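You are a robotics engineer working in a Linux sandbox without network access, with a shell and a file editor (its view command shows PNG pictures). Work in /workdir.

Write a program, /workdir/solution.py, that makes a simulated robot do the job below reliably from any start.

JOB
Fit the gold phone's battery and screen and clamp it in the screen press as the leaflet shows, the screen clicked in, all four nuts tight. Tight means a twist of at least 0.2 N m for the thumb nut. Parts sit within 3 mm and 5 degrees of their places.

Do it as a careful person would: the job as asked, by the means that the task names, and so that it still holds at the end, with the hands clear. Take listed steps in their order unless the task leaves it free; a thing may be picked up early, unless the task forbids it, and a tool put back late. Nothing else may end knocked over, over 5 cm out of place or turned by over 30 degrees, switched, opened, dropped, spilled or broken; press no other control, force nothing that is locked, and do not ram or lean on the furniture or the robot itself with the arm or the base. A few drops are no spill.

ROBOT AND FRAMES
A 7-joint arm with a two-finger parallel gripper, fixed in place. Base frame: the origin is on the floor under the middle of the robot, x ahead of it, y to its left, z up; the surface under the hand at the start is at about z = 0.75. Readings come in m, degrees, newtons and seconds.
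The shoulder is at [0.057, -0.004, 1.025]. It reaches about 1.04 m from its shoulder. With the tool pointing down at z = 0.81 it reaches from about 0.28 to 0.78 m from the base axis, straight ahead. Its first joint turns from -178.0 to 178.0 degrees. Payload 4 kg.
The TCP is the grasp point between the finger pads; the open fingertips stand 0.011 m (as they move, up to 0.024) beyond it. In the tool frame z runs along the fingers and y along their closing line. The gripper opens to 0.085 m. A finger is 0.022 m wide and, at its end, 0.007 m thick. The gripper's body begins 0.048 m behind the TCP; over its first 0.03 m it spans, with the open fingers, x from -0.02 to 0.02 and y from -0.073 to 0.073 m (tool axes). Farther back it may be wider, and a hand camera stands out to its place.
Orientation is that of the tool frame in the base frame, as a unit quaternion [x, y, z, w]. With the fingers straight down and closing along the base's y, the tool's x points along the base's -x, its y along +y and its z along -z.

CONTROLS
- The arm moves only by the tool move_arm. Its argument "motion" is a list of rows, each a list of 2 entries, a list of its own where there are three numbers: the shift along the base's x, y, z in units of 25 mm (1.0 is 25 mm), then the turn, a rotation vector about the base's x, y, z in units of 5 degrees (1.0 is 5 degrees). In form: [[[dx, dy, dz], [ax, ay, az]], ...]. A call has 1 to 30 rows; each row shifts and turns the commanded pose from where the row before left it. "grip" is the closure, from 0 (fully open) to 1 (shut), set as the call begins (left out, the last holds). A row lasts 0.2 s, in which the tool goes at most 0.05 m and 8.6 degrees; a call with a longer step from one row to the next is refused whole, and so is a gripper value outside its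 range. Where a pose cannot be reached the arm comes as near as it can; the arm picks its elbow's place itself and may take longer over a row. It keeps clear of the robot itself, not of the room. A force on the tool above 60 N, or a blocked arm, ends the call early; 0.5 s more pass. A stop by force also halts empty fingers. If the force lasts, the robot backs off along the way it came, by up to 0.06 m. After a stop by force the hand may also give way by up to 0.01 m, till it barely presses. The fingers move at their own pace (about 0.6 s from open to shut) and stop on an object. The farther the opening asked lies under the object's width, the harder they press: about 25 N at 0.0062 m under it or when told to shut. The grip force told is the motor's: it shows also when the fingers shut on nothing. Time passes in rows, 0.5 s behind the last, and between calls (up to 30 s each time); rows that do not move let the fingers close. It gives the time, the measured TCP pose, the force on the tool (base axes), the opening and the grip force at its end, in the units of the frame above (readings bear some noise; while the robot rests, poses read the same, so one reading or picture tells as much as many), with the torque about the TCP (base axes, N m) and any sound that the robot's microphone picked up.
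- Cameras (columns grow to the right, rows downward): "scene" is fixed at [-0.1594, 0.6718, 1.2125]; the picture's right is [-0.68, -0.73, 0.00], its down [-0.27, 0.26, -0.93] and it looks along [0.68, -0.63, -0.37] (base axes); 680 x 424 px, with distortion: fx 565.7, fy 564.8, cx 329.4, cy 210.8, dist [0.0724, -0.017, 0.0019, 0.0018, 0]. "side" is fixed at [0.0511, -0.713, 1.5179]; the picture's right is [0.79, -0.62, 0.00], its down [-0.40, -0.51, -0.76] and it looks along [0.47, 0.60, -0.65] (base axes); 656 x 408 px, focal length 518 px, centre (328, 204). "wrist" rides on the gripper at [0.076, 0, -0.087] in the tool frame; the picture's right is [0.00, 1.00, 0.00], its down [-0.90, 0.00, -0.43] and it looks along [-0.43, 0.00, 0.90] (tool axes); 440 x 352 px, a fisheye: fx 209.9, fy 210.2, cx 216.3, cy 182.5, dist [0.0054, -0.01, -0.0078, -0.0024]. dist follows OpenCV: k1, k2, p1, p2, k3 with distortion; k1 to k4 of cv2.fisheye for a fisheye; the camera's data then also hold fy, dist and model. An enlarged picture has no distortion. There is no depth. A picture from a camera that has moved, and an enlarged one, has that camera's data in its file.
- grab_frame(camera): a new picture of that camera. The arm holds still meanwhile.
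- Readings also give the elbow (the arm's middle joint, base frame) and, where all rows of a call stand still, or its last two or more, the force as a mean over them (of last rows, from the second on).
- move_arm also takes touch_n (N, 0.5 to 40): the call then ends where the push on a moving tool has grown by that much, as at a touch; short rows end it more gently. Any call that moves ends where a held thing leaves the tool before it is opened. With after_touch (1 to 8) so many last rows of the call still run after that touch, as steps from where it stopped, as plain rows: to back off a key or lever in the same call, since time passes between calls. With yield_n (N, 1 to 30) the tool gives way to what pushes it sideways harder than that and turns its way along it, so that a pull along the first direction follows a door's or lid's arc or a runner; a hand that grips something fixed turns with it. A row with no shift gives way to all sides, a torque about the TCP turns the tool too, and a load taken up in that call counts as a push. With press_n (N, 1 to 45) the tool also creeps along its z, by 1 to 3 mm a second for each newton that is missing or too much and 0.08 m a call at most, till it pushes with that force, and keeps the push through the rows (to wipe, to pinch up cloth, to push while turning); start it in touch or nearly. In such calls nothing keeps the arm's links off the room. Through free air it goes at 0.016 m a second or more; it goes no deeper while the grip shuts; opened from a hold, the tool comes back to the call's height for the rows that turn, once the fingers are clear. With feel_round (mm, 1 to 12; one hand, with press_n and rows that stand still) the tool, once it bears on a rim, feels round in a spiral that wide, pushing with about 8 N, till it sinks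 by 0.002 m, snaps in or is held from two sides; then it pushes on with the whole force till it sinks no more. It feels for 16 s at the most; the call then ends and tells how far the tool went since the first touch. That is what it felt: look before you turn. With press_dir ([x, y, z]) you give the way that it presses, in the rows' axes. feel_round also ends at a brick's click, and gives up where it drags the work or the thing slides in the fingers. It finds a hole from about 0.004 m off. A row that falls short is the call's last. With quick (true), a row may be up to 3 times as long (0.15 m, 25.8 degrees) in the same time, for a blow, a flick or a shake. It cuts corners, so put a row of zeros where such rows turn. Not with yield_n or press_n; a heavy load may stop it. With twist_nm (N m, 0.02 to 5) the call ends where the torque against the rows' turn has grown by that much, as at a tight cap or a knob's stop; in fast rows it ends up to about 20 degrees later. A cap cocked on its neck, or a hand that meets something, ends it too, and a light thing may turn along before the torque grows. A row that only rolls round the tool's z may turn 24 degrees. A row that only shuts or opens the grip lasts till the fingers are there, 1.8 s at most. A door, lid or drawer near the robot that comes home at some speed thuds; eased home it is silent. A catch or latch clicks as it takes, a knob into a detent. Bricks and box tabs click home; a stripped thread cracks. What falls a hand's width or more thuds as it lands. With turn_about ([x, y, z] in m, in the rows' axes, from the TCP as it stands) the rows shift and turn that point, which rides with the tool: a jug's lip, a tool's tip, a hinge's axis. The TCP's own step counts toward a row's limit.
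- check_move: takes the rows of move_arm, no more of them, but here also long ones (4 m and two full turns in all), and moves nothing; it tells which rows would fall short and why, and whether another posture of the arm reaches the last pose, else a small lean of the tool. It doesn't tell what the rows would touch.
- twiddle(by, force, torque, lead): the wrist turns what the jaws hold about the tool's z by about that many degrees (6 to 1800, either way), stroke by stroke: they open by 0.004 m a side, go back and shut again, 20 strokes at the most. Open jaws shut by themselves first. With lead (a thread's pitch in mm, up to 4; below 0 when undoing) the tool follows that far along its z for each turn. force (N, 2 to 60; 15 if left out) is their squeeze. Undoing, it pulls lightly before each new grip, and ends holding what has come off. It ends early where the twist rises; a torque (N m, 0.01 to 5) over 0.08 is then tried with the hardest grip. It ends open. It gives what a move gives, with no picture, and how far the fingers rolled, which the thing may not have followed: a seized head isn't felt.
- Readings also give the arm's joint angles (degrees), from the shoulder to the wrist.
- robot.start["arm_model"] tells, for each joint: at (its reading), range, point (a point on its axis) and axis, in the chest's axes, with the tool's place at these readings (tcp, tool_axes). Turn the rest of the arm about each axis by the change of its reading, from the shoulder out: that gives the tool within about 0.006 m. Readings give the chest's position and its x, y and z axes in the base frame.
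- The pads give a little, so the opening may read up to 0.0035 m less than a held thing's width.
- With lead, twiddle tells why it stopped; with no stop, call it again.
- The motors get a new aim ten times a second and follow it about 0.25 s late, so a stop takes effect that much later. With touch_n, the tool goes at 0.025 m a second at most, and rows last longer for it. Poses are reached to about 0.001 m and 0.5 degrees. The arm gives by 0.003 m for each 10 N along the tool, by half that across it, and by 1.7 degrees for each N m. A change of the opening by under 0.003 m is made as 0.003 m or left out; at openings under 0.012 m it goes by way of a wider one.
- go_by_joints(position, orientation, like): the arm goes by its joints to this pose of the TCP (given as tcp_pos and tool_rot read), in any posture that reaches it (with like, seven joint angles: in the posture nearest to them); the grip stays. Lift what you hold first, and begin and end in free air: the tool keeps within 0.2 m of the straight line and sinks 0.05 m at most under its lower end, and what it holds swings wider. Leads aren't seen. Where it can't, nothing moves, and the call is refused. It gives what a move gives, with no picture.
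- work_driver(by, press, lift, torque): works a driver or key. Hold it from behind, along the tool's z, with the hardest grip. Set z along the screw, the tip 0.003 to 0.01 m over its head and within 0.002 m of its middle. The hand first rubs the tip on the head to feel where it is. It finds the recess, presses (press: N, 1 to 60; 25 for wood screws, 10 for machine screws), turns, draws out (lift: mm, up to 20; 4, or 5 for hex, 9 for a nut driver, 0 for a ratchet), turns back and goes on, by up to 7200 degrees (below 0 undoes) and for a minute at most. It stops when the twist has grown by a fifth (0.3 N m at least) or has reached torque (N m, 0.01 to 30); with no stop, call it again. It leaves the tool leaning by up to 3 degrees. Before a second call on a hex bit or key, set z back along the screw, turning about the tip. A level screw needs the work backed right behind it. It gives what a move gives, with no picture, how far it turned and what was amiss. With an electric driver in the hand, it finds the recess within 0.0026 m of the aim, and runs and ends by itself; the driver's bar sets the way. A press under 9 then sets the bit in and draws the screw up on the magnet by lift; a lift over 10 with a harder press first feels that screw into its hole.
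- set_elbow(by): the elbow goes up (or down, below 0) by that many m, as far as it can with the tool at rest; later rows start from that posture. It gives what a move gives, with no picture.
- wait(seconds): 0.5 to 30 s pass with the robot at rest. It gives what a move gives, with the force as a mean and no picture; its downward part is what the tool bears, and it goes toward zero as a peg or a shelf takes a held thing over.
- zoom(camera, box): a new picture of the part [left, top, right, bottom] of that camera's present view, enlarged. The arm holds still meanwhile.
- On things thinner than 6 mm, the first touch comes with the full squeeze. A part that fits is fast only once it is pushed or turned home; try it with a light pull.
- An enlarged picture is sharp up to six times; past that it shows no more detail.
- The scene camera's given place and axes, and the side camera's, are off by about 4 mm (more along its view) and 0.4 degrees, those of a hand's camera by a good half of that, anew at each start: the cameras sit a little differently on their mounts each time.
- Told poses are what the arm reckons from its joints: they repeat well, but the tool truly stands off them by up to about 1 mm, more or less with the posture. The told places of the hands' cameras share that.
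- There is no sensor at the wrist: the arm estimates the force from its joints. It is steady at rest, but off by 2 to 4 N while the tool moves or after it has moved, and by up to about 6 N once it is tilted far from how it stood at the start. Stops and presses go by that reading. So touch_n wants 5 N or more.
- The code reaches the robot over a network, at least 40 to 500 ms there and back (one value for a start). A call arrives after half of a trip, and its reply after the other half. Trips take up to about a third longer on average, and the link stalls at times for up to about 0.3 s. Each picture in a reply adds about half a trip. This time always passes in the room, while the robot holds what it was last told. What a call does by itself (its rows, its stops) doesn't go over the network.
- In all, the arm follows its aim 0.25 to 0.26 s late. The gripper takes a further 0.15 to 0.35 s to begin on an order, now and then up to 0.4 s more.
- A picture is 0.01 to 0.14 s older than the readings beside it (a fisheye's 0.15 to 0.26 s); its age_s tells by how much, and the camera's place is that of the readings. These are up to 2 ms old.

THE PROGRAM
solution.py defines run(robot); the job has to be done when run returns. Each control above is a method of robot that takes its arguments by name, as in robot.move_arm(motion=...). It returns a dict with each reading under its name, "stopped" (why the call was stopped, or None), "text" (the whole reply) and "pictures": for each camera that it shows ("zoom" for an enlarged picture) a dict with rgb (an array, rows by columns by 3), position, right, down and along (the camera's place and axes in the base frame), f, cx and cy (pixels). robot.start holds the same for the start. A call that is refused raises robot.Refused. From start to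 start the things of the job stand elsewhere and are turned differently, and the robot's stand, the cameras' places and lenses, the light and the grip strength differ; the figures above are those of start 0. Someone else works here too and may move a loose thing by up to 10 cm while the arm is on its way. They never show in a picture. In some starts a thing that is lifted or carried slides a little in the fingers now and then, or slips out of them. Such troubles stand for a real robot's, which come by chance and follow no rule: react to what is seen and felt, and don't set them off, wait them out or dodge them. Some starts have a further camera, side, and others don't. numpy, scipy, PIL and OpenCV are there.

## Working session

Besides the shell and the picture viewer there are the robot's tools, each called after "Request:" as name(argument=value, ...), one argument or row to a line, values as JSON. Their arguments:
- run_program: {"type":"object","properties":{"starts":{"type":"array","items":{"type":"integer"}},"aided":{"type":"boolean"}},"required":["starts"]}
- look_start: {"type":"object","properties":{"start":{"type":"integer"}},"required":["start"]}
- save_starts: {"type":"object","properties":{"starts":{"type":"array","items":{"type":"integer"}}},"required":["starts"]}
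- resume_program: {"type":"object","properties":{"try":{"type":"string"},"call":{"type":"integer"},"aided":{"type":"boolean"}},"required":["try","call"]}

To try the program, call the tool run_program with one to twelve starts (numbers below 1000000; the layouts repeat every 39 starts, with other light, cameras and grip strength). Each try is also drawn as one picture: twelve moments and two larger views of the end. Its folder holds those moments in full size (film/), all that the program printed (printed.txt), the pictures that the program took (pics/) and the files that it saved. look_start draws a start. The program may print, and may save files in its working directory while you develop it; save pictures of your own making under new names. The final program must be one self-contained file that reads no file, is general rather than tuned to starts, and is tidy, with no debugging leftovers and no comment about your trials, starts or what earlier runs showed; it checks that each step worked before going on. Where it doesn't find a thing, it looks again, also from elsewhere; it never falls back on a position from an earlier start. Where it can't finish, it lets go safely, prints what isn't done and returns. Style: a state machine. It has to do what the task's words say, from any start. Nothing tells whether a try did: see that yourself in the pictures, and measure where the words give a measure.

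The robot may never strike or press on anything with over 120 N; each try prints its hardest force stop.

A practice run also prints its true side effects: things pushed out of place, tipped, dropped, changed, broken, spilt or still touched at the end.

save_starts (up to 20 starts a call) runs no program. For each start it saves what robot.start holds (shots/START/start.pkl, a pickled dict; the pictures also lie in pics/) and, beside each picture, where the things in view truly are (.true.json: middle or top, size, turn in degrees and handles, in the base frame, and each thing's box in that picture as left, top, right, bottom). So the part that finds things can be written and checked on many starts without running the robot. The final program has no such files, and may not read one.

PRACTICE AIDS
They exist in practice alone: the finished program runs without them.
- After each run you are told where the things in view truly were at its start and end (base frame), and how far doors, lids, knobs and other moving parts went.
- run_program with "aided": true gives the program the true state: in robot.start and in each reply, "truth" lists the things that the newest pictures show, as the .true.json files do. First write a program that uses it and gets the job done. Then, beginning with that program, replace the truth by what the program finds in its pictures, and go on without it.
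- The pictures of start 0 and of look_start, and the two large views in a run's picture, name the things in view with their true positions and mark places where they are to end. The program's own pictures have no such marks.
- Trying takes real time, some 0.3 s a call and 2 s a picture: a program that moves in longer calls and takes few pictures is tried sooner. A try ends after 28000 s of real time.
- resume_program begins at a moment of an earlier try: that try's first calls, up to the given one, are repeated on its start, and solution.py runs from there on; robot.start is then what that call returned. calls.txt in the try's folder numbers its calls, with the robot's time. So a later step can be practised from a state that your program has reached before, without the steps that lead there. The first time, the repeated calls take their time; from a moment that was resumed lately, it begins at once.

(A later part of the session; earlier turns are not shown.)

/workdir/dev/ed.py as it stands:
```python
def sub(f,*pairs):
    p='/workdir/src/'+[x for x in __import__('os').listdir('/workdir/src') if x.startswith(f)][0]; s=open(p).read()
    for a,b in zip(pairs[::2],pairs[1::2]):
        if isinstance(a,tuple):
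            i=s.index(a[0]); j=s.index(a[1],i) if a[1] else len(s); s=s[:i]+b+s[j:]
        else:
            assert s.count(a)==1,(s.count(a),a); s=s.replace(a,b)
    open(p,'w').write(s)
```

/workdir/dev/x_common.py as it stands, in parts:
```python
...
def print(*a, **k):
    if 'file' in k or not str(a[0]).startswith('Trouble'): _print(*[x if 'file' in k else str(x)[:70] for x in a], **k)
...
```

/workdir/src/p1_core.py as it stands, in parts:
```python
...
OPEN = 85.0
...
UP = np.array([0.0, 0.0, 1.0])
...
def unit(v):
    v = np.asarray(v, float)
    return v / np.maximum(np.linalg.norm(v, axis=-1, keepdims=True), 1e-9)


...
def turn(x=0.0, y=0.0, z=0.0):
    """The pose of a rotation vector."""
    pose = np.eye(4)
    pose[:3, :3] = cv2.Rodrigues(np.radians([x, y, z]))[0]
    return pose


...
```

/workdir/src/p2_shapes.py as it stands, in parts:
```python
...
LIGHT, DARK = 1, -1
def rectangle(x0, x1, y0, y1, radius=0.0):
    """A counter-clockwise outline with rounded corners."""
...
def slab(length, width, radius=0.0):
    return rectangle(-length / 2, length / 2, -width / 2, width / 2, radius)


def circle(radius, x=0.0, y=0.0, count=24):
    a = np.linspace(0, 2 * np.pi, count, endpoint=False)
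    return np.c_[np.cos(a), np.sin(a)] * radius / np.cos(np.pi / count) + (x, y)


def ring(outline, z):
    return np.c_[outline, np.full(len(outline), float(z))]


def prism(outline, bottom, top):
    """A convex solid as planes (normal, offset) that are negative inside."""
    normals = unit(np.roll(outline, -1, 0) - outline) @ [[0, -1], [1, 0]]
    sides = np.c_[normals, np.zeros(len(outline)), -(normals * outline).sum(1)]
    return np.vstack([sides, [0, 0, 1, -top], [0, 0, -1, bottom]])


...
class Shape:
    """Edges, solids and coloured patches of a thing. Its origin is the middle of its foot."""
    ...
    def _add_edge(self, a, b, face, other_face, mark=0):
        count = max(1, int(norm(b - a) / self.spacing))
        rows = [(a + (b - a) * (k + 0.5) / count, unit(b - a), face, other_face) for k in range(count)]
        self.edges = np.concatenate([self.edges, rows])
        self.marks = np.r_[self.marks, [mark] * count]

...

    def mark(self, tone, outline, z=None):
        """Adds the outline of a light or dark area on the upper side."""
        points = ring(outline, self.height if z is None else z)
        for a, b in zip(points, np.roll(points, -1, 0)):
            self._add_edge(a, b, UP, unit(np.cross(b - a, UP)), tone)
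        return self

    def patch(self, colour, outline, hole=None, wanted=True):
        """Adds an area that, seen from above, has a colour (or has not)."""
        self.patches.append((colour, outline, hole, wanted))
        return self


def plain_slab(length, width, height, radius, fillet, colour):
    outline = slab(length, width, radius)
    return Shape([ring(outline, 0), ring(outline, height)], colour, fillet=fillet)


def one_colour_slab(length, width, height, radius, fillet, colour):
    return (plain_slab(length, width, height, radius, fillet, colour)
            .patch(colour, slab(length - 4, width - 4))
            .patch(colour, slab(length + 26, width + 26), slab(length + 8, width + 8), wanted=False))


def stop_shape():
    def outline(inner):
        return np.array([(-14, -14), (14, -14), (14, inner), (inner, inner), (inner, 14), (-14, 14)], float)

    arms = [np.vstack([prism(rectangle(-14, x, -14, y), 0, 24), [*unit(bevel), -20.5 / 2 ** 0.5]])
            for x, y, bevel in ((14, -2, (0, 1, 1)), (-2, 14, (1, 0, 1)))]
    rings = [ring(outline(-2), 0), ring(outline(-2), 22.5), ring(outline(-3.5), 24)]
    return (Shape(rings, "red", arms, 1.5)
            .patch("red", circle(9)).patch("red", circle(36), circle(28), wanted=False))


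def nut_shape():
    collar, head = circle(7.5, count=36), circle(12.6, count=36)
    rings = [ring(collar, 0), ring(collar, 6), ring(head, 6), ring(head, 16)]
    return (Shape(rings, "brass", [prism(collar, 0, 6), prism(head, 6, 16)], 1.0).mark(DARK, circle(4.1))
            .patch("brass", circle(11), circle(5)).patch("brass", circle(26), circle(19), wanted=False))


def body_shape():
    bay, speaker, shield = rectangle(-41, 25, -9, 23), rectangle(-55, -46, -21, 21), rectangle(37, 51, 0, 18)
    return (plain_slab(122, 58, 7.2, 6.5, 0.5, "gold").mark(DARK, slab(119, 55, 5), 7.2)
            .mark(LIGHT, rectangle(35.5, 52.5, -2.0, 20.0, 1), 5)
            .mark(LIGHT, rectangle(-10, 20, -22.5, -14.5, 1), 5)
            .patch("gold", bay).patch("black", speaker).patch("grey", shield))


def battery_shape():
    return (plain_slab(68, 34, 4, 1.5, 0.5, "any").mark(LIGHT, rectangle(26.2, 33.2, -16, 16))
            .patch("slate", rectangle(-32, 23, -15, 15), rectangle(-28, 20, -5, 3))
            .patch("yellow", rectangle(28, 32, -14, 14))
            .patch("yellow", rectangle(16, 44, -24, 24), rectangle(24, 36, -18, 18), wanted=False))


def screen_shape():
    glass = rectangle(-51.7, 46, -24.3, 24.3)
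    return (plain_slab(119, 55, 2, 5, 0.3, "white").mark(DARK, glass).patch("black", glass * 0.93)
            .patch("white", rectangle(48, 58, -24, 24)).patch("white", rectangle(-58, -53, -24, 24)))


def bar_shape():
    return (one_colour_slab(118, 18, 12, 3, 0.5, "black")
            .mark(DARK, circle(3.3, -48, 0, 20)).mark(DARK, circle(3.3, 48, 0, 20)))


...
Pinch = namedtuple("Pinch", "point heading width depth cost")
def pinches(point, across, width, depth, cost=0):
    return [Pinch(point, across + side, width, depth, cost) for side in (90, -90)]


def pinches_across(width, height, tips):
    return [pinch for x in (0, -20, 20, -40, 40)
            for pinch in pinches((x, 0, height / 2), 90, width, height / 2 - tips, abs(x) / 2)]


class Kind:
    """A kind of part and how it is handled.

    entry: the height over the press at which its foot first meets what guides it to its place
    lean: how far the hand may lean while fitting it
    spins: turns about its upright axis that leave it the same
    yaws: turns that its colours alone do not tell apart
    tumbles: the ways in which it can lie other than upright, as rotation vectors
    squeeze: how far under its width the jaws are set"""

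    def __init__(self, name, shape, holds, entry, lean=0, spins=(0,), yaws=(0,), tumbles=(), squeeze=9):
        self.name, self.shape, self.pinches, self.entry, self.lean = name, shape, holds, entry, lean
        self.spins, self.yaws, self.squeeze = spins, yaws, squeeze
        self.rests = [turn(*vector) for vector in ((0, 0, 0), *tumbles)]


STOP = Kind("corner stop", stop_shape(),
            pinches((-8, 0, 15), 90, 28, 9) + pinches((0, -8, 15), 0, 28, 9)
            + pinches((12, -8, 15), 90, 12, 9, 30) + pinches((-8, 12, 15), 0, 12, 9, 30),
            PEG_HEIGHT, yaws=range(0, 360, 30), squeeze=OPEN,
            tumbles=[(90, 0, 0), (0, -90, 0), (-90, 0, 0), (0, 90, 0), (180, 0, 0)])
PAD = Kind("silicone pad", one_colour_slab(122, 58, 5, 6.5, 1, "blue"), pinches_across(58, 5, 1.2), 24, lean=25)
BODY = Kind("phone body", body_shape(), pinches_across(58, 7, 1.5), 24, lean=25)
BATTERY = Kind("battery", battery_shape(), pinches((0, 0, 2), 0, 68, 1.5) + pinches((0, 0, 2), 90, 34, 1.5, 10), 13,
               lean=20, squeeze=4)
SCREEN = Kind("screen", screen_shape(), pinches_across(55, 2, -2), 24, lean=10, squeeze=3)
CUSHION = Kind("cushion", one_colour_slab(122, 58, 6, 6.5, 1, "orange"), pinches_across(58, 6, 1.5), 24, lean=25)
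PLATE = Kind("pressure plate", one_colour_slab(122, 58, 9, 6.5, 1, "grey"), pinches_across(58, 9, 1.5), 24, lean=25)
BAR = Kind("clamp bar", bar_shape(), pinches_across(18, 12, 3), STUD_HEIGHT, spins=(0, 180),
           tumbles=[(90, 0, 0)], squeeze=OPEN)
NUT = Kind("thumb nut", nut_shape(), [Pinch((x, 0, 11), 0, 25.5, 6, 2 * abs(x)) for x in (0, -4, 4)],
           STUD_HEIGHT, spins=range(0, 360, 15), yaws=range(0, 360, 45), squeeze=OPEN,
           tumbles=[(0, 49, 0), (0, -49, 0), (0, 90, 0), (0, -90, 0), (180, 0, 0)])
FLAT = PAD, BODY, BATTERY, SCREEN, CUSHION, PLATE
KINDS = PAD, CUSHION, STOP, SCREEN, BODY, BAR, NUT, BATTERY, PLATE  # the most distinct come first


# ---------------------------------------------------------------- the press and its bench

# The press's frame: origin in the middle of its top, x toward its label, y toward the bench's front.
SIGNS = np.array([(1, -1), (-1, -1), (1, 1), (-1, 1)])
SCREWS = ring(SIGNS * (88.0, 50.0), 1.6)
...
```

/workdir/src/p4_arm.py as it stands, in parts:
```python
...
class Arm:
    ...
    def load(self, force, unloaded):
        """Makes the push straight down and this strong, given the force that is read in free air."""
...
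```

```bash
cd /workdir && cp -r src src_old2 && cat > /tmp/e.py <<'XX'
exec(open('dev/ed.py').read())
sub('p2',
('    def mark(self, tone', '    def patch('), '''    def mark(self, tone, outline, z=None):
        """Adds the outline of a light or dark area on the upper side, or at z = 0 on the underside."""
        points = ring(outline, self.height if z is None else z)
        face = -UP if z == 0 else UP
        for a, b in zip(points, np.roll(points, -1, 0)):
            self._add_edge(a, b, face, unit(np.cross(b - a, UP)), tone)
        return self

''',
'''    return (Shape(rings, "red", arms, 1.5)
''', '''    return (Shape(rings, "red", arms, 1.5)
''',
'''prism(head, 6, 16)], 1.0).mark(DARK, circle(4.1))
''', '''prism(head, 6, 16)], 1.0)
            .mark(DARK, circle(4.1)).mark(DARK, circle(3.7), 0)
''',
('    return (plain_slab(122, 58, 7.2', 'def battery_shape'), '''    shape = (plain_slab(122, 58, 7.2, 6.5, 0.5, "gold").mark(DARK, slab(119, 55, 5))
             .mark(LIGHT, rectangle(35.5, 52.5, -2.0, 20.0, 1), 5)
             .mark(LIGHT, rectangle(-10, 20, -22.5, -14.5, 1), 5)
             .patch("gold", bay).patch("black", speaker).patch("grey", shield))
    within_rim = (np.abs(shape.surface[:, :2]) < (58, 26)).all(1)
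    shape.surface[within_rim, 2] = np.minimum(shape.surface[within_rim, 2], 5)
    return shape


''',
('    lean: how far the hand may lean while', 'FLAT = '), '''    lean: how far the hand may lean while fitting it
    blur: the pitch and the roll that the pictures do not tell from level
    spins: turns about its upright axis that leave it the same
    yaws: turns that its colours alone do not tell apart
    tumbles: the ways in which it can lie other than upright, as rotation vectors, the handiest first
    squeeze: how far under its width the jaws are set"""

    def __init__(self, name, shape, holds, entry, lean=0, blur=(2.5, 6), spins=(0,), yaws=(0,), tumbles=(),
                 squeeze=9):
        self.name, self.shape, self.pinches, self.entry, self.lean = name, shape, holds, entry, lean
        self.blur, self.spins, self.yaws, self.squeeze = blur, spins, yaws, squeeze
        self.rests = [turn(*vector) for vector in ((0, 0, 0), *tumbles)]


STOP = Kind("corner stop", stop_shape(),
            pinches((-8, 0, 15), 90, 28, 9) + pinches((0, -8, 15), 0, 28, 9)
            + pinches((12, -8, 15), 90, 12, 9, 30) + pinches((-8, 12, 15), 0, 12, 9, 30),
            PEG_HEIGHT, lean=12, blur=(3, 3), yaws=range(0, 360, 30), squeeze=OPEN,
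            tumbles=[(90, 0, 0), (0, -90, 0), (-90, 0, 0), (0, 90, 0), (-63.6, 63.6, 0), (180, 0, 0)])
PAD = Kind("silicone pad", one_colour_slab(122, 58, 5, 6.5, 1, "blue"), pinches_across(58, 5, 1.2), 24,
           lean=25, spins=(0, 180))
BODY = Kind("phone body", body_shape(), pinches_across(58, 7, 1.5), 24, lean=25)
BATTERY = Kind("battery", battery_shape(),
               pinches((0, 0, 2), 0, 68, 1.5)
               + [pinch for x in (0, -20, 20) for pinch in pinches((x, 0, 2), 90, 34, 1.5, 10 + abs(x))],
               13, lean=12, blur=(4, 7), squeeze=4)
SCREEN = Kind("screen", screen_shape(), pinches_across(55, 2, -2), 24, lean=10, squeeze=3)
CUSHION = Kind("cushion", one_colour_slab(122, 58, 6, 6.5, 1, "orange"), pinches_across(58, 6, 1.5), 24,
               lean=25, spins=(0, 180))
PLATE = Kind("pressure plate", one_colour_slab(122, 58, 9, 6.5, 1, "grey"), pinches_across(58, 9, 1.5), 24,
             lean=25, spins=(0, 180))
BAR = Kind("clamp bar", bar_shape(), pinches_across(18, 12, 3), STUD_HEIGHT,
           lean=12, blur=(2.5, 4), spins=(0, 180), tumbles=[(90, 0, 0)], squeeze=OPEN)
NUT = Kind("thumb nut", nut_shape(), [Pinch((x, 0, 11), 0, 25.5, 6, 2 * abs(x)) for x in (0, -4, 4)],
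           STUD_HEIGHT, blur=(7, 7), spins=range(0, 360, 15), yaws=range(0, 360, 45), squeeze=OPEN,
           tumbles=[(0, 49, 0), (0, -49, 0), (0, 90, 0), (0, -90, 0), (180, 0, 0)])
''')
XX
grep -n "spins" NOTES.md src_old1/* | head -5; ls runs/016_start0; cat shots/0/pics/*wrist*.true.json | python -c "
import json,sys
j=json.load(sys.stdin); print(j.keys())
for t in j['things']: print({k:v for k,v in t.items() if k not in('box','foot_top_z')})" | cut -c1-170 | head -24
```

```text
calls.txt
film
film.png
fits.pkl
log.txt
pics
printed.txt
replies.pkl
solution.py
states.pkl
dict_keys(['time_s', 'things'])
{'name': 'corner stop', 'centre': [0.489, 0.321, 0.765], 'size': [0.028, 0.028, 0.024], 'yaw': 130.0, 'tilt': 0}
{'name': 'corner stop', 'centre': [0.417, -0.015, 0.762], 'size': [0.028, 0.028, 0.024], 'yaw': 16.0, 'tilt': 0}
{'name': 'corner stop', 'centre': [0.683, 0.056, 0.762], 'size': [0.028, 0.028, 0.024], 'yaw': -142.0, 'tilt': 0}
{'name': 'corner stop', 'centre': [0.475, 0.016, 0.762], 'size': [0.028, 0.028, 0.024], 'yaw': -90.0, 'tilt': 0}
{'name': 'silicone pad', 'centre': [0.506, 0.185, 0.763], 'size': [0.122, 0.058, 0.005], 'yaw': -90.0, 'tilt': 0}
{'name': 'phone body', 'centre': [0.594, 0.185, 0.765], 'size': [0.122, 0.058, 0.007], 'yaw': -90.0, 'tilt': 0}
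{'name': 'slim battery', 'centre': [0.676, 0.185, 0.763], 'size': [0.068, 0.034, 0.004], 'yaw': -90.0, 'tilt': 0}
{'name': 'rubber cushion', 'centre': [0.522, -0.23, 0.764], 'size': [0.122, 0.058, 0.006], 'yaw': -90.0, 'tilt': 0}
{'name': 'pressure plate', 'centre': [0.61, -0.23, 0.765], 'size': [0.122, 0.058, 0.009], 'yaw': -90.0, 'tilt': 0}
{'name': 'clamp bar', 'centre': [0.406, -0.353, 0.759], 'size': [0.018, 0.118, 0.012], 'yaw': -134.0, 'tilt': 0}
{'name': 'clamp bar', 'centre': [0.712, -0.385, 0.758], 'size': [0.018, 0.118, 0.012], 'yaw': -129.0, 'tilt': 3}
{'name': 'phone screen', 'centre': [0.436, -0.23, 0.762], 'size': [0.119, 0.055, 0.002], 'yaw': -90.0, 'tilt': 0}
{'name': 'thumb nut', 'centre': [0.579, 0.341, 0.758], 'size': [0.026, 0.025, 0.016], 'yaw': -51.0, 'tilt': 0}
{'name': 'thumb nut', 'centre': [0.476, -0.074, 0.758], 'size': [0.026, 0.025, 0.016], 'yaw': 59.0, 'tilt': 0}
{'name': 'thumb nut', 'centre': [0.379, 0.318, 0.758], 'size': [0.026, 0.025, 0.016], 'yaw': 15.0, 'tilt': 0}
{'name': 'thumb nut', 'centre': [0.65, 0.256, 0.761], 'size': [0.026, 0.025, 0.016], 'yaw': 176.0, 'tilt': 0}
```

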